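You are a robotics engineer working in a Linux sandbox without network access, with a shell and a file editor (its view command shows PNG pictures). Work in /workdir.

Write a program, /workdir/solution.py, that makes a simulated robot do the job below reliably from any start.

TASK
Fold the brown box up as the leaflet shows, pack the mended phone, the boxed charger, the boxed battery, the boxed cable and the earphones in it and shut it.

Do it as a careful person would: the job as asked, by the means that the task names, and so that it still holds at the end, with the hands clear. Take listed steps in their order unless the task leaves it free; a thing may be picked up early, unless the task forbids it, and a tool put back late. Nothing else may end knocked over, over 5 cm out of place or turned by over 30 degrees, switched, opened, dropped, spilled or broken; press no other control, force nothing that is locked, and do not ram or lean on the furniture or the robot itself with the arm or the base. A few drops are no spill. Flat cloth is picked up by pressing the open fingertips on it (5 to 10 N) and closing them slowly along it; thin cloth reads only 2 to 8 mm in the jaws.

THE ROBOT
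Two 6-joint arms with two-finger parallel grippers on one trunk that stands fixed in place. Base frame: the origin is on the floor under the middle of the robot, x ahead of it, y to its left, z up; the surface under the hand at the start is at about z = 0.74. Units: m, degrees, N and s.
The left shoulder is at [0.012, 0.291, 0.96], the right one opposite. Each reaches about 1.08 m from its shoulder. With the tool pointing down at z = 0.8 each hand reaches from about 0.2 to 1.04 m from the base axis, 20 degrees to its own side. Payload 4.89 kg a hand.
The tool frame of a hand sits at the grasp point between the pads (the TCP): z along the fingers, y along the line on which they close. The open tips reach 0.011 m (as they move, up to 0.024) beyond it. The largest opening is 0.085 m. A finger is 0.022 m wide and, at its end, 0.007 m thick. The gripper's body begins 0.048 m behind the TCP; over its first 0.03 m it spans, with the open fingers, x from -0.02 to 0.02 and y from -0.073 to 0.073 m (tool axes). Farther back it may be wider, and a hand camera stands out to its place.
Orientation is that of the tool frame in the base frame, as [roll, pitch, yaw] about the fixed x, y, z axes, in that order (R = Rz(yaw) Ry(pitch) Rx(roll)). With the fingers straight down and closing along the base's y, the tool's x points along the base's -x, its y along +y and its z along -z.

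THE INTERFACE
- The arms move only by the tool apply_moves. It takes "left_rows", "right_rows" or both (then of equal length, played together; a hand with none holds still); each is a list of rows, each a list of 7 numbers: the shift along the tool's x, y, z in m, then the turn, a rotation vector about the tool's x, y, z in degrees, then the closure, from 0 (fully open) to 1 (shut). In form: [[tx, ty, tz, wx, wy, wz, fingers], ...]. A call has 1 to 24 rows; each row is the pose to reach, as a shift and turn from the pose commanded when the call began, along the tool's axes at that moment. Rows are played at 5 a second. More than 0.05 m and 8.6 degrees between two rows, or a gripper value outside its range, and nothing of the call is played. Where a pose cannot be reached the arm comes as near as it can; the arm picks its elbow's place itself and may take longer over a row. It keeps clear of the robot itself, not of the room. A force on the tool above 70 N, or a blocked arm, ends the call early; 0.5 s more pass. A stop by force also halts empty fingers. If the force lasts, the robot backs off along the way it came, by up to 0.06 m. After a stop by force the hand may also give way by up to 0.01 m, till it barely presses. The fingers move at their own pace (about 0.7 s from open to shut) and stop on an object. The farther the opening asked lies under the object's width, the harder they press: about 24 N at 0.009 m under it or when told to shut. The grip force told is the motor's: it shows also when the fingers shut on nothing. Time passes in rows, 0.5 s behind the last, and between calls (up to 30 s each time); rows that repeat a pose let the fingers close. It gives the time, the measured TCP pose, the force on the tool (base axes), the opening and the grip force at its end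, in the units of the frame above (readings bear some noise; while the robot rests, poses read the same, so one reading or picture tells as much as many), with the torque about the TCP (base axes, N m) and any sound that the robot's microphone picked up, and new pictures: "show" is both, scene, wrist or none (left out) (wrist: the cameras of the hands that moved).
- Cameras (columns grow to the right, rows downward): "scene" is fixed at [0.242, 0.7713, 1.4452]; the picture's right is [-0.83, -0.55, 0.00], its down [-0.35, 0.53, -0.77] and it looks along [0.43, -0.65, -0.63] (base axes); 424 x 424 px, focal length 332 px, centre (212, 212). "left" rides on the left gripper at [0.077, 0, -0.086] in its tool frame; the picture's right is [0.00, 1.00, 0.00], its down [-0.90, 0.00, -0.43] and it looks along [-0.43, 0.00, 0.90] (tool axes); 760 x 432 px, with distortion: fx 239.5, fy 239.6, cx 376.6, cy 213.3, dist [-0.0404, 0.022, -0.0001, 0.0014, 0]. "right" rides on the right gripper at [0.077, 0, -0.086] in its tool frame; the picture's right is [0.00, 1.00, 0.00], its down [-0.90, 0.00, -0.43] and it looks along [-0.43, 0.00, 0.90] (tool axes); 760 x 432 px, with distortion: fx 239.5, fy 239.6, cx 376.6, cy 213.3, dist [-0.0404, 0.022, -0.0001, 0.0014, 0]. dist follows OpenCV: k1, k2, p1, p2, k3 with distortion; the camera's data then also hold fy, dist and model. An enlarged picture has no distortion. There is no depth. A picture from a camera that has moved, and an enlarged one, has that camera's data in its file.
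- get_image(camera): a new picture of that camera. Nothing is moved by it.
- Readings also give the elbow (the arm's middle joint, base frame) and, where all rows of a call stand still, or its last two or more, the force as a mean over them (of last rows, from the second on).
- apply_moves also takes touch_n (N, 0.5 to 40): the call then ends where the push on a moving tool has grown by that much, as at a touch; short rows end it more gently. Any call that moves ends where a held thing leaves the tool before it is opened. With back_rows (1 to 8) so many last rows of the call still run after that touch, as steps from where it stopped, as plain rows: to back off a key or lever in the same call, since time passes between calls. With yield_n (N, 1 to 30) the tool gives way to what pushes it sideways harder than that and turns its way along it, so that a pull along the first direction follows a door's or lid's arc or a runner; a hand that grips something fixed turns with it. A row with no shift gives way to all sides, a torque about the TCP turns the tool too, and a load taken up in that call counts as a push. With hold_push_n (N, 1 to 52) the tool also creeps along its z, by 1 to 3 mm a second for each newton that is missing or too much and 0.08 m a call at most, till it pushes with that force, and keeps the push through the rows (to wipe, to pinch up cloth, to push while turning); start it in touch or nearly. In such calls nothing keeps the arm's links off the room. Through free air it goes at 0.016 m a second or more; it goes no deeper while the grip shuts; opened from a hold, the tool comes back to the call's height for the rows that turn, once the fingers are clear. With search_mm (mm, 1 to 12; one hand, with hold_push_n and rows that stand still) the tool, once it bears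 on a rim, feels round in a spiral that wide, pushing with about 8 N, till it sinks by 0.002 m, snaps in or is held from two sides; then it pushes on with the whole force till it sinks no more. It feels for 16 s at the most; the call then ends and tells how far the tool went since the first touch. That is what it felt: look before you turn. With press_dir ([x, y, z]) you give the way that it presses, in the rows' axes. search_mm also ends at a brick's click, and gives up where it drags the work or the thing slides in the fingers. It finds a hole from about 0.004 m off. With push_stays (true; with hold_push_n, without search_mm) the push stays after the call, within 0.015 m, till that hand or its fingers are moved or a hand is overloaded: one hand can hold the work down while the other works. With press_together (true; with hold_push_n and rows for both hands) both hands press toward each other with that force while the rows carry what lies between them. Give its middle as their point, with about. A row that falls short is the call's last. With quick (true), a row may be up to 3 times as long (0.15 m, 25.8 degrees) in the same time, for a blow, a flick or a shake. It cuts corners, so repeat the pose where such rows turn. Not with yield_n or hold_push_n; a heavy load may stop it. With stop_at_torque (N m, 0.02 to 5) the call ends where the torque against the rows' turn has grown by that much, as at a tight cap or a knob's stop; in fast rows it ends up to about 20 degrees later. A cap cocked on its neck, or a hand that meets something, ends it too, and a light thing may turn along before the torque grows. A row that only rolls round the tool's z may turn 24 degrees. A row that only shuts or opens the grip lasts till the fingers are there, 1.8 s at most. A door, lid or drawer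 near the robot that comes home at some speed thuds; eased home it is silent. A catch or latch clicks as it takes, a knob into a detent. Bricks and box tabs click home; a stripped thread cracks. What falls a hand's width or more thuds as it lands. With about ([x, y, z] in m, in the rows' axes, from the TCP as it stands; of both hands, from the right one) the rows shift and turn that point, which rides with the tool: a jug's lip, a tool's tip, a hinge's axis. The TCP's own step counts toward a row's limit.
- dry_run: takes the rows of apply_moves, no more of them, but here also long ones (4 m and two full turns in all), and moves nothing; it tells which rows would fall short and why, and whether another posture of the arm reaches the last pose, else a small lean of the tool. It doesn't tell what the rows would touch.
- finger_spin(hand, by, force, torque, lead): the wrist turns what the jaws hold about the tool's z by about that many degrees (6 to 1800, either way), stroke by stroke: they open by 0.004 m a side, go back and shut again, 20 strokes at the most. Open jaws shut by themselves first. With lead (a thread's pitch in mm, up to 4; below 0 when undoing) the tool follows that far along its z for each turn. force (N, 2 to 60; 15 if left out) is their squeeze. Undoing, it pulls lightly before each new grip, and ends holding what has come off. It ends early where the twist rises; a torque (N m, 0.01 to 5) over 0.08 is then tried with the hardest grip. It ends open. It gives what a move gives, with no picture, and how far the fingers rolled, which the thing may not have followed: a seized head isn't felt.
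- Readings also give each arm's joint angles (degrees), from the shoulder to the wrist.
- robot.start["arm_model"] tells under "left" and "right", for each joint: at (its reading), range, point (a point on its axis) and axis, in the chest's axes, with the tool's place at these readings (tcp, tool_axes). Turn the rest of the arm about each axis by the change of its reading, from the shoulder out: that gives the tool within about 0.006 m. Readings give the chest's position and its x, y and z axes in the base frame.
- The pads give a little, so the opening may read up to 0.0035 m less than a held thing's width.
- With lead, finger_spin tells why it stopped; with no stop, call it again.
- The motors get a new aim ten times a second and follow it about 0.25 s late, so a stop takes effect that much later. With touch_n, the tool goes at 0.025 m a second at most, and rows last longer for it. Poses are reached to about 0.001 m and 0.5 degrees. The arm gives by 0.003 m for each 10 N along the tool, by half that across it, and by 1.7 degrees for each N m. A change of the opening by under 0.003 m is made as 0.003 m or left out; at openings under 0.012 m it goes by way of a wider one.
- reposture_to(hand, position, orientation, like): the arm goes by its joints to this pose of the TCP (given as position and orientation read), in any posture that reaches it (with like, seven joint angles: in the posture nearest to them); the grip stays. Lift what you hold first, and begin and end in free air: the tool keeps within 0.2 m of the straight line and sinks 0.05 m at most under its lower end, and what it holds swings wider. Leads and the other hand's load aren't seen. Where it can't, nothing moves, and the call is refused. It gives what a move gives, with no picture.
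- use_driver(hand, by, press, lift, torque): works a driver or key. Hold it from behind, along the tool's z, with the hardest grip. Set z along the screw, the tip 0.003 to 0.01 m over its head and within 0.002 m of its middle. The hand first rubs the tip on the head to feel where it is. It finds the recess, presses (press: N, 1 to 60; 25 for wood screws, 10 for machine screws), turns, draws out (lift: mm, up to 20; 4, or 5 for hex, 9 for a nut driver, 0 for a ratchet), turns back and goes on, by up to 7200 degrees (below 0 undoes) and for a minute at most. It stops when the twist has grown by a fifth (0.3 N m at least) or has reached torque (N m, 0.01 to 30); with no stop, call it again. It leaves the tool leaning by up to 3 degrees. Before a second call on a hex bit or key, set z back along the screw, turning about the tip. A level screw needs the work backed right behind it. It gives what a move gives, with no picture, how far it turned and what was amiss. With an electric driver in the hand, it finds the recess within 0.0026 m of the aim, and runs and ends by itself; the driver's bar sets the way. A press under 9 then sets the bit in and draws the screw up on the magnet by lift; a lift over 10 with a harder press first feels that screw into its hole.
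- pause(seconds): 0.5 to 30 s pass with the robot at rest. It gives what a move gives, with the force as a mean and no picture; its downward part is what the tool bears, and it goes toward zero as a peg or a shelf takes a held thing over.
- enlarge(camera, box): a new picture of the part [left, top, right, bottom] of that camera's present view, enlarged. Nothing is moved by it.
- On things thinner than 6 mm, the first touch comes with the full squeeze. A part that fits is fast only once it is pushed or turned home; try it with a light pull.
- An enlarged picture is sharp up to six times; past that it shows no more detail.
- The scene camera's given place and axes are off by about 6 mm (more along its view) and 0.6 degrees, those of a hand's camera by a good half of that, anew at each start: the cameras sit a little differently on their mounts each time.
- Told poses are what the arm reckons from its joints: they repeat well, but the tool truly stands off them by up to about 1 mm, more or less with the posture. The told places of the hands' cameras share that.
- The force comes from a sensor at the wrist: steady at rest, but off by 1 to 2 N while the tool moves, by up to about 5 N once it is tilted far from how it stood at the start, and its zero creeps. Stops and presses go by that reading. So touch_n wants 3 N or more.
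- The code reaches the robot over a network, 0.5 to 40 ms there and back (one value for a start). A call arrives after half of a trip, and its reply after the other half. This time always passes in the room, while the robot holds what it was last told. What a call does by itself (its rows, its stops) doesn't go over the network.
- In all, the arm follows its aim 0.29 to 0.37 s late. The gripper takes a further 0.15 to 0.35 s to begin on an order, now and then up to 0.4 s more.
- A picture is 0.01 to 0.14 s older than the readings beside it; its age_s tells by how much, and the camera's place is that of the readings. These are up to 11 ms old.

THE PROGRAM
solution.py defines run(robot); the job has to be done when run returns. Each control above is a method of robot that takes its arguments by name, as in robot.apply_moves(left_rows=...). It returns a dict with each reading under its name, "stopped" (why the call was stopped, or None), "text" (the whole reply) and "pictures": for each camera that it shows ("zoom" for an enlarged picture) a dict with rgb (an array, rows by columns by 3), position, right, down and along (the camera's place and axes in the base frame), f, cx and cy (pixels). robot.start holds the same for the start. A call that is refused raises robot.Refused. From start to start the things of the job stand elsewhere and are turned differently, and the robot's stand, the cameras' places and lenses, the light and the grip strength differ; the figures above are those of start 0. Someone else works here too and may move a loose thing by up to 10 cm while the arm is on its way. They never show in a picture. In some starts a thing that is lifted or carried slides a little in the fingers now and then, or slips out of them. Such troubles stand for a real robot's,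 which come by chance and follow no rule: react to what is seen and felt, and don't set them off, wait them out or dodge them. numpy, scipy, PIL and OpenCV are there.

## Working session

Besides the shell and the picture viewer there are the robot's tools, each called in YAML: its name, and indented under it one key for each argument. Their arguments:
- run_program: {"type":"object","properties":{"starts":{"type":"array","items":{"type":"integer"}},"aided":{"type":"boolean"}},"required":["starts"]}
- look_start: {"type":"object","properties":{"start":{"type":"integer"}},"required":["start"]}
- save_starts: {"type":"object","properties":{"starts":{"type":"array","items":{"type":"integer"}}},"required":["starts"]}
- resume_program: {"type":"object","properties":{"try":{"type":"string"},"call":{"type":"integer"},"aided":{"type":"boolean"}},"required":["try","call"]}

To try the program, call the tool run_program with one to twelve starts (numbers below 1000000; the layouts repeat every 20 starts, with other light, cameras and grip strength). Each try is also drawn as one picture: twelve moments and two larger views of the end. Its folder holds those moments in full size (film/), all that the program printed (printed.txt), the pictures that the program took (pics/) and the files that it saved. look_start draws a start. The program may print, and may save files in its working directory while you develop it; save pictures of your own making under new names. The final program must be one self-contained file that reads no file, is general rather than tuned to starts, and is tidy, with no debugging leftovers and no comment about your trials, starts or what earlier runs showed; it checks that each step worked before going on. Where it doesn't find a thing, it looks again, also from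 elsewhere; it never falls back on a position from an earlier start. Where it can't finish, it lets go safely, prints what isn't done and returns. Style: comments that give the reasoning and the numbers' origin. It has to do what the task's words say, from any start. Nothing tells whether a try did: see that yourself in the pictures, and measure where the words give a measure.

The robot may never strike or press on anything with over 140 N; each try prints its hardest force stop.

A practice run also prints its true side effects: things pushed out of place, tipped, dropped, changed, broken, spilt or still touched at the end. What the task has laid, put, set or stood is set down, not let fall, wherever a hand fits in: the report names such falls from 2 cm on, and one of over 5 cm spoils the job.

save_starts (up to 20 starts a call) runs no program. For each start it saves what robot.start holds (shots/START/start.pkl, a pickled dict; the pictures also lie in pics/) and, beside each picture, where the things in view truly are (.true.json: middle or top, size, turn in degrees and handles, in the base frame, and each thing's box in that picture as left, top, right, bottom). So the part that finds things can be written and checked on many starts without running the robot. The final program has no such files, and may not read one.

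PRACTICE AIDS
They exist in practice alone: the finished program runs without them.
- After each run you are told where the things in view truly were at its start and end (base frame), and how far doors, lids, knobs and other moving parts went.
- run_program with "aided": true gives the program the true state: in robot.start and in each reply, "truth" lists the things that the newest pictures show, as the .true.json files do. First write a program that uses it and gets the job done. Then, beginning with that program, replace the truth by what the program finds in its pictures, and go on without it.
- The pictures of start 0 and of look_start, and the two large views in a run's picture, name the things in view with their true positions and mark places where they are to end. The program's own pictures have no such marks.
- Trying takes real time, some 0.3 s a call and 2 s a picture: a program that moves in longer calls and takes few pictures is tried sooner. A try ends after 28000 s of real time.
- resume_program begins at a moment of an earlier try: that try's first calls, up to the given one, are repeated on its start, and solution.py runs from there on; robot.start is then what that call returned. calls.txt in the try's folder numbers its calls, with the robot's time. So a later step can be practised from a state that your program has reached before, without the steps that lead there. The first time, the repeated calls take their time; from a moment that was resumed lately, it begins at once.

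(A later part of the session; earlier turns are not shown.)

run_program:
  starts: [1,4,7,10,6,8,13,18]
  aided: true

```text
start 1: the program ran to its end; ended at 861 s after 318 calls; force stops 0; side effects: none; picture: runs/074_start1/film.png
truly, at the start (base frame, m): brown box middle [0.647, 0.351, 0.741], turned 31.0 degrees; mended phone middle [0.913, 0.196, 0.754], turned -158.0 degrees; brown box inside top [0.647, 0.352, 0.743], turned 31.0 degrees; boxed charger middle [0.966, 0.119, 0.758], turned -165.0 degrees; boxed battery middle [0.867, 0.085, 0.754], turned -156.0 degrees; boxed cable middle [0.995, 0.034, 0.755], turned -159.0 degrees; earphones middle [0.896, 0.0, 0.755], turned -167.0 degrees; brown box left side middle [0.532, 0.283, 0.741], turned to 0.0 degrees (shut 90.0, open 0.0); brown box left back ear middle [0.48, 0.372, 0.741], turned to 0.0 degrees (shut 90.0, open 0.0); brown box back wall middle [0.595, 0.441, 0.741], turned to -0.0 degrees (shut 90.0, open 0.0); brown box left front ear middle [0.586, 0.191, 0.741], turned to -0.0 degrees (shut 90.0, open 0.0); brown box left lid wing middle [0.436, 0.466, 0.741], turned to 0.0 degrees (shut 90.0, open 0.0); brown box front wall middle [0.7, 0.261, 0.741], turned to -0.0 degrees (shut 90.0, open 0.0); brown box lid middle [0.544, 0.526, 0.741], turned to 0.0 degrees (shut 90.0, open 0.0); brown box wall top middle [0.714, 0.239, 0.741], turned to -0.0 degrees (shut 90.0, open 0.0); brown box inner wall middle [0.726, 0.217, 0.741], turned to -0.0 degrees (shut 90.0, open 0.0)
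truly, at the end (base frame, m): brown box middle [0.588, 0.414, 0.742], turned 13.0 degrees; mended phone middle [0.913, 0.196, 0.754], turned -158.0 degrees; brown box inside top [0.588, 0.415, 0.743], turned 13.0 degrees; boxed charger middle [0.966, 0.119, 0.758], turned -165.0 degrees; boxed battery middle [0.867, 0.085, 0.754], turned -156.0 degrees; boxed cable middle [0.995, 0.034, 0.755], turned -159.0 degrees; earphones middle [0.896, 0.0, 0.755], turned -167.0 degrees; brown box right back ear middle [0.658, 0.513, 0.767], turned to 81.7 degrees (shut 90.0, open 0.0); brown box back wall middle [0.565, 0.515, 0.741], turned to -0.0 degrees (shut 90.0, open 0.0); brown box right side middle [0.7, 0.438, 0.764], turned to 81.3 degrees (shut 90.0, open 0.0); brown box left back ear middle [0.482, 0.473, 0.768], turned to 83.8 degrees (shut 90.0, open 0.0); brown box right front ear middle [0.69, 0.354, 0.768], turned to 84.8 degrees (shut 90.0, open 0.0); brown box left side middle [0.476, 0.389, 0.764], turned to 80.9 degrees (shut 90.0, open 0.0); brown box lid middle [0.544, 0.612, 0.741], turned to 0.0 degrees (shut 90.0, open 0.0); brown box left front ear middle [0.52, 0.317, 0.768], turned to 86.3 degrees (shut 90.0, open 0.0); brown box front wall middle [0.611, 0.312, 0.742], turned to 0.0 degrees (shut 90.0, open 0.0)
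truly, parts that move: brown box left side turns from 90 (shut) to 0 (open) degrees: 0 at the start, 0 to 143.9 on the way, 80.9 at the end; brown box left back ear turns from 90 (shut) to 0 (open) degrees: 0 at the start, -24.2 to 142.9 on the way, 83.8 at the end; brown box back wall turns from 90 (shut) to 0 (open) degrees: -0 at the start, -0 to 0.2 on the way, -0 at the end; brown box left front ear turns from 90 (shut) to 0 (open) degrees: -0 at the start, -24.2 to 146.9 on the way, 86.3 at the end; brown box left lid wing turns from 90 (shut) to 0 (open) degrees: 0 at the start, 0 to 0 on the way, 0 at the end; brown box front wall turns from 90 (shut) to 0 (open) degrees: -0 at the start, -0 to -0 on the way, 0 at the end; brown box lid turns from 90 (shut) to 0 (open) degrees: 0 at the start, 0 to 0 on the way, 0 at the end; brown box wall top turns from 90 (shut) to 0 (open) degrees: -0 at the start, -0 to -0 on the way, 0 at the end
Not done: folding it, packing it, shutting it

start 4: the program ran to its end; ended at 1250 s after 538 calls; force stops 2, the hardest at 74 N; side effects: none; picture: runs/074_start4/film.png
truly, at the start (base frame, m): brown box middle [0.583, -0.06, 0.741], turned -109.0 degrees; mended phone middle [0.545, -0.514, 0.754], turned 12.0 degrees; brown box inside top [0.584, -0.06, 0.743], turned -109.0 degrees; boxed charger middle [0.507, -0.429, 0.758], turned 5.0 degrees; boxed battery middle [0.61, -0.413, 0.754], turned 14.0 degrees; boxed cable middle [0.493, -0.34, 0.755], turned 11.0 degrees; earphones middle [0.596, -0.324, 0.755], turned 3.0 degrees; brown box front wall middle [0.484, -0.025, 0.741], turned to -0.0 degrees (shut 90.0, open 0.0); brown box wall top middle [0.46, -0.017, 0.741], turned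 to -0.0 degrees (shut 90.0, open 0.0); brown box left side middle [0.627, 0.067, 0.741], turned to 0.0 degrees (shut 90.0, open 0.0); brown box left front ear middle [0.527, 0.102, 0.741], turned to -0.0 degrees (shut 90.0, open 0.0); brown box inner wall middle [0.436, -0.008, 0.741], turned to 0.0 degrees (shut 90.0, open 0.0); brown box back wall middle [0.681, -0.095, 0.741], turned to -0.0 degrees (shut 90.0, open 0.0); small black mat middle [0.56, -0.416, 0.743], turned 9.0 degrees; brown box right side middle [0.538, -0.186, 0.741], turned to 0.0 degrees (shut 90.0, open 0.0); brown box left back ear middle [0.725, 0.032, 0.741], turned to 0.0 degrees (shut 90.0, open 0.0)
truly, at the end (base frame, m): brown box middle [0.656, -0.017, 0.742], turned -113.0 degrees; mended phone middle [0.545, -0.514, 0.754], turned 12.0 degrees; brown box inside top [0.658, -0.018, 0.743], turned -113.0 degrees; boxed charger middle [0.507, -0.429, 0.758], turned 5.0 degrees; boxed battery middle [0.61, -0.413, 0.754], turned 14.0 degrees; boxed cable middle [0.493, -0.34, 0.755], turned 11.0 degrees; earphones middle [0.596, -0.324, 0.755], turned 3.0 degrees; brown box left back ear middle [0.766, 0.034, 0.767], turned to 82.5 degrees (shut 90.0, open 0.0); brown box left side middle [0.701, 0.089, 0.764], turned to 81.4 degrees (shut 90.0, open 0.0); brown box back wall middle [0.752, -0.058, 0.742], turned to 0.0 degrees (shut 90.0, open 0.0); brown box left front ear middle [0.615, 0.095, 0.768], turned to 83.6 degrees (shut 90.0, open 0.0); brown box inner wall middle [0.561, 0.024, 0.796], turned to 39.1 degrees (shut 90.0, open 0.0); brown box right back ear middle [0.696, -0.131, 0.767], turned to 81.8 degrees (shut 90.0, open 0.0); brown box front wall middle [0.565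, 0.022, 0.756], turned to 41.2 degrees (shut 90.0, open 0.0); brown box wall top middle [0.55, 0.028, 0.775], turned to 44.5 degrees (shut 90.0, open 0.0); brown box right side middle [0.611, -0.122, 0.764], turned to 82.7 degrees (shut 90.0, open 0.0)
truly, parts that move: brown box front wall turns from 90 (shut) to 0 (open) degrees: -0 at the start, -0 to 91.5 on the way, 41.2 at the end; brown box wall top turns from 90 (shut) to 0 (open) degrees: -0 at the start, -0 to 75.9 on the way, 44.5 at the end; brown box left side turns from 90 (shut) to 0 (open) degrees: 0 at the start, 0 to 143.5 on the way, 81.4 at the end; brown box left front ear turns from 90 (shut) to 0 (open) degrees: -0 at the start, -23.4 to 142.3 on the way, 83.6 at the end; brown box inner wall turns from 90 (shut) to 0 (open) degrees: 0 at the start, 0 to 126.7 on the way, 39.1 at the end; brown box back wall turns from 90 (shut) to 0 (open) degrees: -0 at the start, -0.2 to 1.9 on the way, 0 at the end; brown box right side turns from 90 (shut) to 0 (open) degrees: 0 at the start, 0 to 144.1 on the way, 82.7 at the end; brown box left back ear turns from 90 (shut) to 0 (open) degrees: 0 at the start, -23.3 to 141.4 on the way, 82.5 at the end
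Not done: folding it, packing it, shutting it

start 7: the program ran to its end; ended at 1191 s after 415 calls; force stops 1, the hardest at 91 N; side effects: none; picture: runs/074_start7/film.png
truly, at the start (base frame, m): brown box middle [0.57, 0.38, 0.741], turned -63.0 degrees; mended phone middle [0.813, 0.176, 0.754], turned -91.0 degrees; brown box inside top [0.572, 0.38, 0.743], turned -63.0 degrees; boxed charger middle [0.905, 0.195, 0.758], turned -98.0 degrees; boxed battery middle [0.897, 0.09, 0.754], turned -89.0 degrees; boxed cable middle [0.994, 0.189, 0.755], turned -92.0 degrees; earphones middle [0.987, 0.084, 0.755], turned -100.0 degrees; brown box back wall middle [0.663, 0.428, 0.741], turned to -0.0 degrees (shut 90.0, open 0.0); brown box left back ear middle [0.6, 0.546, 0.741], turned to 0.0 degrees (shut 90.0, open 0.0); brown box lid middle [0.751, 0.473, 0.741], turned to 0.0 degrees (shut 90.0, open 0.0); brown box left side middle [0.508, 0.499, 0.741], turned to 0.0 degrees (shut 90.0, open 0.0); brown box left lid wing middle [0.696, 0.585, 0.741], turned to 0.0 degrees (shut 90.0, open 0.0); brown box right back ear middle [0.724, 0.309, 0.741], turned to 0.0 degrees (shut 90.0, open 0.0); brown box right side middle [0.632, 0.261, 0.741], turned to 0.0 degrees (shut 90.0, open 0.0); brown box front wall middle [0.478, 0.332, 0.741], turned to -0.0 degrees (shut 90.0, open 0.0); brown box right lid wing middle [0.81, 0.364, 0.741], turned to 0.0 degrees (shut 90.0, open 0.0)
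truly, at the end (base frame, m): brown box middle [0.528, 0.488, 0.742], turned -135.0 degrees; mended phone middle [0.813, 0.176, 0.754], turned -91.0 degrees; brown box inside top [0.529, 0.486, 0.743], turned -135.0 degrees; boxed charger middle [0.905, 0.195, 0.758], turned -98.0 degrees; boxed battery middle [0.897, 0.09, 0.754], turned -89.0 degrees; boxed cable middle [0.994, 0.189, 0.755], turned -92.0 degrees; earphones middle [0.987, 0.084, 0.755], turned -100.0 degrees; brown box right lid wing middle [0.589, 0.258, 0.754], turned to 48.2 degrees (shut 90.0, open 0.0); brown box right back ear middle [0.523, 0.37, 0.764], turned to 85.9 degrees (shut 90.0, open 0.0); brown box lid middle [0.671, 0.343, 0.741], turned to 0.0 degrees (shut 90.0, open 0.0); brown box back wall middle [0.601, 0.414, 0.742], turned to -0.0 degrees (shut 90.0, open 0.0); brown box lid flap middle [0.722, 0.292, 0.759], turned to 102.6 degrees (shut 90.0, open 0.0); brown box left back ear middle [0.646, 0.49, 0.764], turned to 82.3 degrees (shut 90.0, open 0.0); brown box right side middle [0.449, 0.409, 0.764], turned to 90.6 degrees (shut 90.0, open 0.0); brown box left lid wing middle [0.755, 0.423, 0.756], turned to 59.3 degrees (shut 90.0, open 0.0); brown box left side middle [0.607, 0.566, 0.764], turned to 90.9 degrees (shut 90.0, open 0.0)
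truly, parts that move: brown box back wall turns from 90 (shut) to 0 (open) degrees: -0 at the start, -0.5 to -0 on the way, -0 at the end; brown box left back ear turns from 90 (shut) to 0 (open) degrees: 0 at the start, -18.7 to 140.6 on the way, 82.3 at the end; brown box lid turns from 90 (shut) to 0 (open) degrees: 0 at the start, 0 to 0.3 on the way, 0 at the end; brown box left side turns from 90 (shut) to 0 (open) degrees: 0 at the start, 0 to 144 on the way, 90.9 at the end; brown box left lid wing turns from 90 (shut) to 0 (open) degrees: 0 at the start, 0 to 102.6 on the way, 59.3 at the end; brown box right back ear turns from 90 (shut) to 0 (open) degrees: 0 at the start, -69.8 to 146.6 on the way, 85.9 at the end; brown box right side turns from 90 (shut) to 0 (open) degrees: 0 at the start, 0 to 158.1 on the way, 90.6 at the end; brown box front wall turns from 90 (shut) to 0 (open) degrees: -0 at the start, -0 to 90.8 on the way, 89.4 at the end
Not done: folding it, packing it, shutting it

start 10: the program ran to its end; ended at 457 s after 178 calls; force stops 0; side effects: none; picture: runs/074_start10/film.png
truly, at the start (base frame, m): brown box middle [0.606, -0.025, 0.741], turned -3.0 degrees; mended phone middle [0.741, -0.54, 0.754], turned 42.0 degrees; brown box inside top [0.606, -0.023, 0.743], turned -3.0 degrees; boxed charger middle [0.664, -0.486, 0.758], turned 35.0 degrees; boxed battery middle [0.746, -0.419, 0.754], turned 44.0 degrees; boxed cable middle [0.607, -0.416, 0.755], turned 41.0 degrees; earphones middle [0.689, -0.35, 0.755], turned 33.0 degrees; brown box front wall middle [0.602, -0.129, 0.741], turned to -0.0 degrees (shut 90.0, open 0.0); brown box left side middle [0.472, -0.019, 0.741], turned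 to 0.0 degrees (shut 90.0, open 0.0); brown box wall top middle [0.601, -0.155, 0.741], turned to -0.0 degrees (shut 90.0, open 0.0); brown box left front ear middle [0.468, -0.125, 0.741], turned to -0.0 degrees (shut 90.0, open 0.0); brown box inner wall middle [0.599, -0.18, 0.741], turned to -0.0 degrees (shut 90.0, open 0.0); brown box back wall middle [0.611, 0.08, 0.741], turned to -0.0 degrees (shut 90.0, open 0.0); brown box left back ear middle [0.477, 0.085, 0.741], turned to 0.0 degrees (shut 90.0, open 0.0); brown box right side middle [0.74, -0.031, 0.741], turned to 0.0 degrees (shut 90.0, open 0.0); brown box right front ear middle [0.735, -0.137, 0.741], turned to -0.0 degrees (shut 90.0, open 0.0)
truly, at the end (base frame, m): brown box middle [0.617, -0.056, 0.742], turned 8.0 degrees; brown box inside top [0.617, -0.055, 0.743], turned 8.0 degrees; earphones middle [0.689, -0.35, 0.755], turned 33.0 degrees; brown box left side middle [0.504, -0.072, 0.764], turned to 82.5 degrees (shut 90.0, open 0.0); brown box left front ear middle [0.543, -0.149, 0.768], turned to 84.7 degrees (shut 90.0, open 0.0); brown box left back ear middle [0.517, 0.01, 0.767], turned to 87.2 degrees (shut 90.0, open 0.0); brown box right back ear middle [0.692, 0.035, 0.765], turned to 85.5 degrees (shut 90.0, open 0.0); brown box front wall middle [0.632, -0.16, 0.742], turned to 0.0 degrees (shut 90.0, open 0.0); brown box back wall middle [0.602, 0.047, 0.742], turned to -0.0 degrees (shut 90.0, open 0.0); brown box wall top middle [0.635, -0.185, 0.742], turned to 0.0 degrees (shut 90.0, open 0.0); brown box right side middle [0.728, -0.041, 0.764], turned to 87.4 degrees (shut 90.0, open 0.0); brown box right front ear middle [0.712, -0.124, 0.765], turned to 86.3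 degrees (shut 90.0, open 0.0); brown box inner wall middle [0.639, -0.21, 0.742], turned to 0.0 degrees (shut 90.0, open 0.0); brown box lid middle [0.588, 0.145, 0.741], turned to 0.0 degrees (shut 90.0, open 0.0); brown box left lid wing middle [0.465, 0.13, 0.742], turned to 0.0 degrees (shut 90.0, open 0.0); brown box right lid wing middle [0.711, 0.165, 0.742], turned to 0.0 degrees (shut 90.0, open 0.0)
truly, parts that move: brown box front wall turns from 90 (shut) to 0 (open) degrees: -0 at the start, -0 to -0 on the way, 0 at the end; brown box left side turns from 90 (shut) to 0 (open) degrees: 0 at the start, 0 to 143.3 on the way, 82.5 at the end; brown box wall top turns from 90 (shut) to 0 (open) degrees: -0 at the start, -0 to -0 on the way, 0 at the end; brown box left front ear turns from 90 (shut) to 0 (open) degrees: -0 at the start, -22.2 to 144.3 on the way, 84.7 at the end; brown box inner wall turns from 90 (shut) to 0 (open) degrees: -0 at the start, -0 to -0 on the way, 0 at the end; brown box back wall turns from 90 (shut) to 0 (open) degrees: -0 at the start, -0 to 0.1 on the way, -0 at the end; brown box left back ear turns from 90 (shut) to 0 (open) degrees: 0 at the start, -22.2 to 148.6 on the way, 87.2 at the end; brown box right side turns from 90 (shut) to 0 (open) degrees: 0 at the start, 0 to 158.3 on the way, 87.4 at the end
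Not done: folding it, packing it, shutting it

start 6: the program ran to its end; ended at 1171 s after 481 calls; force stops 0; side effects: none; picture: runs/074_start6/film.png
truly, at the start (base frame, m): brown box middle [0.475, -0.141, 0.741], turned -99.0 degrees; mended phone middle [0.615, -0.405, 0.754], turned 168.0 degrees; brown box inside top [0.476, -0.142, 0.743], turned -99.0 degrees; boxed charger middle [0.617, -0.498, 0.758], turned 161.0 degrees; boxed battery middle [0.515, -0.472, 0.754], turned 170.0 degrees; boxed cable middle [0.594, -0.585, 0.755], turned 167.0 degrees; earphones middle [0.492, -0.559, 0.755], turned 159.0 degrees; small black mat middle [0.562, -0.489, 0.743], turned 165.0 degrees; brown box left back ear middle [0.598, -0.026, 0.741], turned to 0.0 degrees (shut 90.0, open 0.0); brown box left side middle [0.496, -0.009, 0.741], turned to 0.0 degrees (shut 90.0, open 0.0); brown box left lid wing middle [0.698, -0.052, 0.741], turned to 0.0 degrees (shut 90.0, open 0.0); brown box back wall middle [0.578, -0.158, 0.741], turned to -0.0 degrees (shut 90.0, open 0.0); brown box left front ear middle [0.391, 0.008, 0.741], turned to -0.0 degrees (shut 90.0, open 0.0); brown box lid middle [0.675, -0.174, 0.741], turned to 0.0 degrees (shut 90.0, open 0.0); brown box right side middle [0.453, -0.274, 0.741], turned to 0.0 degrees (shut 90.0, open 0.0); brown box right back ear middle [0.556, -0.29, 0.741], turned to 0.0 degrees (shut 90.0, open 0.0)
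truly, at the end (base frame, m): brown box middle [0.496, -0.107, 0.741], turned -89.0 degrees; brown box inside top [0.498, -0.107, 0.743], turned -89.0 degrees; small black mat middle [0.562, -0.489, 0.743], turned 165.0 degrees; white plug middle [0.477, 0.519, 0.751], turned -90.0 degrees; brown box right side middle [0.498, -0.218, 0.764], turned to 89.7 degrees (shut 90.0, open 0.0); brown box right lid wing middle [0.5, -0.214, 0.767], turned to 87.6 degrees (shut 90.0, open 0.0); brown box left side middle [0.495, 0.005, 0.764], turned to 90.0 degrees (shut 90.0, open 0.0); brown box left lid wing middle [0.497, 0.001, 0.767], turned to 87.6 degrees (shut 90.0, open 0.0); mini computer middle [0.592, 0.547, 0.774], turned -90.0 degrees; white lead middle [0.383, 0.565, 0.749]; box folding leaflet middle [0.792, 0.318, 0.873], turned -92.0 degrees
truly, parts that move: brown box left back ear turns from 90 (shut) to 0 (open) degrees: 0 at the start, -67.2 to 144 on the way, 90 at the end; brown box left side turns from 90 (shut) to 0 (open) degrees: 0 at the start, 0 to 157.4 on the way, 90 at the end; brown box left lid wing turns from 90 (shut) to 0 (open) degrees: 0 at the start, 0 to 101.5 on the way, 87.6 at the end; brown box back wall turns from 90 (shut) to 0 (open) degrees: -0 at the start, -0.1 to 90.6 on the way, 90.5 at the end; brown box left front ear turns from 90 (shut) to 0 (open) degrees: -0 at the start, -67.2 to 143.4 on the way, 89.6 at the end; brown box lid turns from 90 (shut) to 0 (open) degrees: 0 at the start, 0 to 91.1 on the way, 91.1 at the end; brown box right side turns from 90 (shut) to 0 (open) degrees: 0 at the start, 0 to 143.7 on the way, 89.7 at the end; brown box right back ear turns from 90 (shut) to 0 (open) degrees: 0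 at the start, -20 to 142.6 on the way, 90.1 at the end
The box is folded, packed and shut.

start 8: the program ran to its end; ended at 374 s after 153 calls; force stops 0; side effects: none; picture: runs/074_start8/film.png
truly, at the start (base frame, m): brown box middle [0.486, -0.086, 0.741], turned -103.0 degrees; mended phone middle [0.648, -0.431, 0.754], turned 148.0 degrees; brown box inside top [0.487, -0.087, 0.743], turned -103.0 degrees; boxed charger middle [0.618, -0.519, 0.758], turned 141.0 degrees; boxed battery middle [0.531, -0.459, 0.754], turned 150.0 degrees; boxed cable middle [0.567, -0.593, 0.755], turned 147.0 degrees; earphones middle [0.48, -0.533, 0.755], turned 139.0 degrees; brown box back wall middle [0.587, -0.11, 0.741], turned to -0.0 degrees (shut 90.0, open 0.0); brown box left back ear middle [0.617, 0.02, 0.741], turned to 0.0 degrees (shut 90.0, open 0.0); brown box left side middle [0.517, 0.044, 0.741], turned to 0.0 degrees (shut 90.0, open 0.0); brown box lid middle [0.683, -0.133, 0.741], turned to 0.0 degrees (shut 90.0, open 0.0); brown box left lid wing middle [0.715, -0.013, 0.741], turned to 0.0 degrees (shut 90.0, open 0.0); small black mat middle [0.57, -0.492, 0.743], turned 145.0 degrees; brown box front wall middle [0.384, -0.062, 0.741], turned to -0.0 degrees (shut 90.0, open 0.0); brown box right back ear middle [0.556, -0.241, 0.741], turned to 0.0 degrees (shut 90.0, open 0.0); brown box right side middle [0.455, -0.217, 0.741], turned to 0.0 degrees (shut 90.0, open 0.0)
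truly, at the end (base frame, m): brown box middle [0.505, -0.089, 0.742], turned -105.0 degrees; mended phone middle [0.648, -0.431, 0.754], turned 148.0 degrees; brown box inside top [0.507, -0.09, 0.743], turned -105.0 degrees; boxed charger middle [0.618, -0.519, 0.758], turned 141.0 degrees; boxed battery middle [0.531, -0.459, 0.754], turned 150.0 degrees; boxed cable middle [0.567, -0.593, 0.755], turned 147.0 degrees; earphones middle [0.48, -0.533, 0.755], turned 139.0 degrees; brown box right side middle [0.475, -0.2, 0.764], turned to 81.8 degrees (shut 90.0, open 0.0); brown box right front ear middle [0.371, -0.177, 0.763], turned to -9.2 degrees (shut 90.0, open 0.0); brown box front wall middle [0.404, -0.062, 0.742], turned to -0.0 degrees (shut 90.0, open 0.0); brown box wall top middle [0.379, -0.056, 0.742], turned to 0.0 degrees (shut 90.0, open 0.0); brown box inner wall middle [0.355, -0.049, 0.741], turned to 0.0 degrees (shut 90.0, open 0.0); brown box left side middle [0.535, 0.021, 0.764], turned to 83.7 degrees (shut 90.0, open 0.0); brown box left front ear middle [0.433, 0.054, 0.763], turned to -11.0 degrees (shut 90.0, open 0.0); brown box right back ear middle [0.574, -0.231, 0.763], turned to -9.2 degrees (shut 90.0, open 0.0); brown box back wall middle [0.606, -0.116, 0.742], turned to -0.0 degrees (shut 90.0, open 0.0)
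truly, parts that move: brown box back wall turns from 90 (shut) to 0 (open) degrees: -0 at the start, -0 to 0.1 on the way, -0 at the end; brown box left back ear turns from 90 (shut) to 0 (open) degrees: 0 at the start, -23.2 to 0 on the way, -11 at the end; brown box left side turns from 90 (shut) to 0 (open) degrees: 0 at the start, 0 to 143.9 on the way, 83.7 at the end; brown box lid turns from 90 (shut) to 0 (open) degrees: 0 at the start, 0 to 0 on the way, 0 at the end; brown box left lid wing turns from 90 (shut) to 0 (open) degrees: 0 at the start, 0 to 0 on the way, 0 at the end; brown box front wall turns from 90 (shut) to 0 (open) degrees: -0 at the start, -0 to -0 on the way, -0 at the end; brown box right back ear turns from 90 (shut) to 0 (open) degrees: 0 at the start, -22.2 to 0 on the way, -9.2 at the end; brown box right side turns from 90 (shut) to 0 (open) degrees: 0 at the start, 0 to 143.2 on the way, 81.8 at the end
Not done: folding it, packing it, shutting it

start 13: the program ran to its end; ended at 379 s after 152 calls; force stops 0; side effects: none; picture: runs/074_start13/film.png
truly, at the start (base frame, m): brown box middle [0.641, -0.051, 0.741], turned -61.0 degrees; mended phone middle [0.86, -0.431, 0.754], turned 87.0 degrees; brown box inside top [0.643, -0.05, 0.743], turned -61.0 degrees; boxed charger middle [0.768, -0.446, 0.758], turned 80.0 degrees; boxed battery middle [0.78, -0.341, 0.754], turned 89.0 degrees; boxed cable middle [0.679, -0.436, 0.755], turned 86.0 degrees; earphones middle [0.691, -0.331, 0.755], turned 78.0 degrees; brown box left back ear middle [0.666, 0.117, 0.741], turned to 0.0 degrees (shut 90.0, open 0.0); brown box left side middle [0.575, 0.066, 0.741], turned to 0.0 degrees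 (shut 90.0, open 0.0); brown box back wall middle [0.732, 0.001, 0.741], turned to -0.0 degrees (shut 90.0, open 0.0); brown box left lid wing middle [0.76, 0.159, 0.741], turned to 0.0 degrees (shut 90.0, open 0.0); brown box lid middle [0.818, 0.049, 0.741], turned to 0.0 degrees (shut 90.0, open 0.0); brown box left front ear middle [0.482, 0.014, 0.741], turned to -0.0 degrees (shut 90.0, open 0.0); brown box front wall middle [0.55, -0.102, 0.741], turned to -0.0 degrees (shut 90.0, open 0.0); brown box wall top middle [0.528, -0.115, 0.741], turned to -0.0 degrees (shut 90.0, open 0.0); brown box lid flap middle [0.901, 0.096, 0.741], turned to 0.0 degrees (shut 90.0, open 0.0)
truly, at the end (base frame, m): brown box middle [0.63, -0.01, 0.741], turned -67.0 degrees; mended phone middle [0.86, -0.431, 0.754], turned 87.0 degrees; brown box inside top [0.631, -0.01, 0.743], turned -67.0 degrees; boxed charger middle [0.768, -0.446, 0.758], turned 80.0 degrees; boxed battery middle [0.78, -0.341, 0.754], turned 89.0 degrees; boxed cable middle [0.679, -0.436, 0.755], turned 86.0 degrees; earphones middle [0.691, -0.331, 0.755], turned 78.0 degrees; brown box right front ear middle [0.578, -0.162, 0.763], turned to -10.4 degrees (shut 90.0, open 0.0); brown box left side middle [0.586, 0.095, 0.764], turned to 83.7 degrees (shut 90.0, open 0.0); brown box left front ear middle [0.485, 0.059, 0.763], turned to -12.2 degrees (shut 90.0, open 0.0); brown box inner wall middle [0.486, -0.07, 0.742], turned to -0.0 degrees (shut 90.0, open 0.0); brown box left back ear middle [0.679, 0.139, 0.763], turned to -12.2 degrees (shut 90.0, open 0.0); brown box wall top middle [0.509, -0.061, 0.742], turned to 0.0 degrees (shut 90.0, open 0.0); brown box right side middle [0.674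, -0.116, 0.764], turned to 82.3 degrees (shut 90.0, open 0.0); white plug middle [0.627, 0.619, 0.751], turned -90.0 degrees; white lead middle [0.533, 0.665, 0.749]
truly, parts that move: brown box left back ear turns from 90 (shut) to 0 (open) degrees: 0 at the start, -26.7 to 0 on the way, -12.2 at the end; brown box left side turns from 90 (shut) to 0 (open) degrees: 0 at the start, 0 to 145 on the way, 83.7 at the end; brown box back wall turns from 90 (shut) to 0 (open) degrees: -0 at the start, -0 to 0.1 on the way, 0 at the end; brown box left lid wing turns from 90 (shut) to 0 (open) degrees: 0 at the start, 0 to 0 on the way, 0 at the end; brown box lid turns from 90 (shut) to 0 (open) degrees: 0 at the start, 0 to 0 on the way, -0 at the end; brown box left front ear turns from 90 (shut) to 0 (open) degrees: -0 at the start, -26.8 to -0 on the way, -12.2 at the end; brown box front wall turns from 90 (shut) to 0 (open) degrees: -0 at the start, -0 to -0 on the way, 0 at the end; brown box wall top turns from 90 (shut) to 0 (open) degrees: -0 at the start, -0 to -0 on the way, 0 at the end
Not done: folding it, packing it, shutting it

start 18: the program ran to its end; ended at 1065 s after 455 calls; force stops 1, the hardest at 74 N; side effects: none; picture: runs/074_start18/film.png
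truly, at the start (base frame, m): brown box middle [0.635, -0.011, 0.741], turned -79.0 degrees; mended phone middle [0.791, -0.365, 0.754], turned 104.0 degrees; brown box inside top [0.636, -0.011, 0.743], turned -79.0 degrees; boxed charger middle [0.707, -0.406, 0.758], turned 97.0 degrees; boxed battery middle [0.687, -0.303, 0.754], turned 106.0 degrees; boxed cable middle [0.618, -0.423, 0.755], turned 103.0 degrees; earphones middle [0.599, -0.32, 0.755], turned 95.0 degrees; brown box left front ear middle [0.504, 0.1, 0.741], turned to -0.0 degrees (shut 90.0, open 0.0); brown box left side middle [0.609, 0.121, 0.741], turned to 0.0 degrees (shut 90.0, open 0.0); brown box front wall middle [0.532, -0.031, 0.741], turned to -0.0 degrees (shut 90.0, open 0.0); brown box wall top middle [0.507, -0.036, 0.741], turned to -0.0 degrees (shut 90.0, open 0.0); brown box inner wall middle [0.482, -0.04, 0.741], turned to -0.0 degrees (shut 90.0, open 0.0); small black mat middle [0.692, -0.353, 0.743], turned 101.0 degrees; brown box left back ear middle [0.711, 0.14, 0.741], turned to 0.0 degrees (shut 90.0, open 0.0); brown box back wall middle [0.737, 0.009, 0.741], turned to -0.0 degrees (shut 90.0, open 0.0); brown box right front ear middle [0.555, -0.163, 0.741], turned to -0.0 degrees (shut 90.0, open 0.0)
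truly, at the end (base frame, m): brown box middle [0.709, 0.003, 0.742], turned -93.0 degrees; mended phone middle [0.791, -0.365, 0.754], turned 104.0 degrees; brown box inside top [0.711, 0.003, 0.743], turned -93.0 degrees; boxed charger middle [0.707, -0.406, 0.758], turned 97.0 degrees; boxed battery middle [0.687, -0.303, 0.754], turned 106.0 degrees; boxed cable middle [0.618, -0.423, 0.755], turned 103.0 degrees; earphones middle [0.599, -0.32, 0.755], turned 95.0 degrees; brown box left front ear middle [0.632, 0.094, 0.768], turned to 83.5 degrees (shut 90.0, open 0.0); brown box right front ear middle [0.623, -0.079, 0.767], turned to 83.5 degrees (shut 90.0, open 0.0); small black mat middle [0.692, -0.353, 0.743], turned 101.0 degrees; brown box inner wall middle [0.613, 0.008, 0.791], turned to 72.8 degrees (shut 90.0, open 0.0); brown box wall top middle [0.594, 0.009, 0.776], turned to 32.4 degrees (shut 90.0, open 0.0); brown box right side middle [0.703, -0.112, 0.764], turned to 82.6 degrees (shut 90.0, open 0.0); brown box left side middle [0.715, 0.118, 0.764], turned to 81.2 degrees (shut 90.0, open 0.0); brown box front wall middle [0.611, 0.008, 0.757], turned to 44.1 degrees (shut 90.0, open 0.0)
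truly, parts that move: brown box left front ear turns from 90 (shut) to 0 (open) degrees: -0 at the start, -23.8 to 144.4 on the way, 83.5 at the end; brown box left side turns from 90 (shut) to 0 (open) degrees: 0 at the start, 0 to 143.9 on the way, 81.2 at the end; brown box front wall turns from 90 (shut) to 0 (open) degrees: -0 at the start, -0 to 91.5 on the way, 44.1 at the end; brown box wall top turns from 90 (shut) to 0 (open) degrees: -0 at the start, -0 to 61.9 on the way, 32.4 at the end; brown box inner wall turns from 90 (shut) to 0 (open) degrees: -0 at the start, -0 to 123.6 on the way, 72.8 at the end; brown box left back ear turns from 90 (shut) to 0 (open) degrees: 0 at the start, -23.8 to 139.9 on the way, 81.9 at the end; brown box back wall turns from 90 (shut) to 0 (open) degrees: -0 at the start, -0 to 0.8 on the way, 0 at the end; brown box right front ear turns from 90 (shut) to 0 (open) degrees: -0 at the start, -21.4 to 144.1 on the way, 83.5 at the end
Not done: folding it, packing it, shutting it
```

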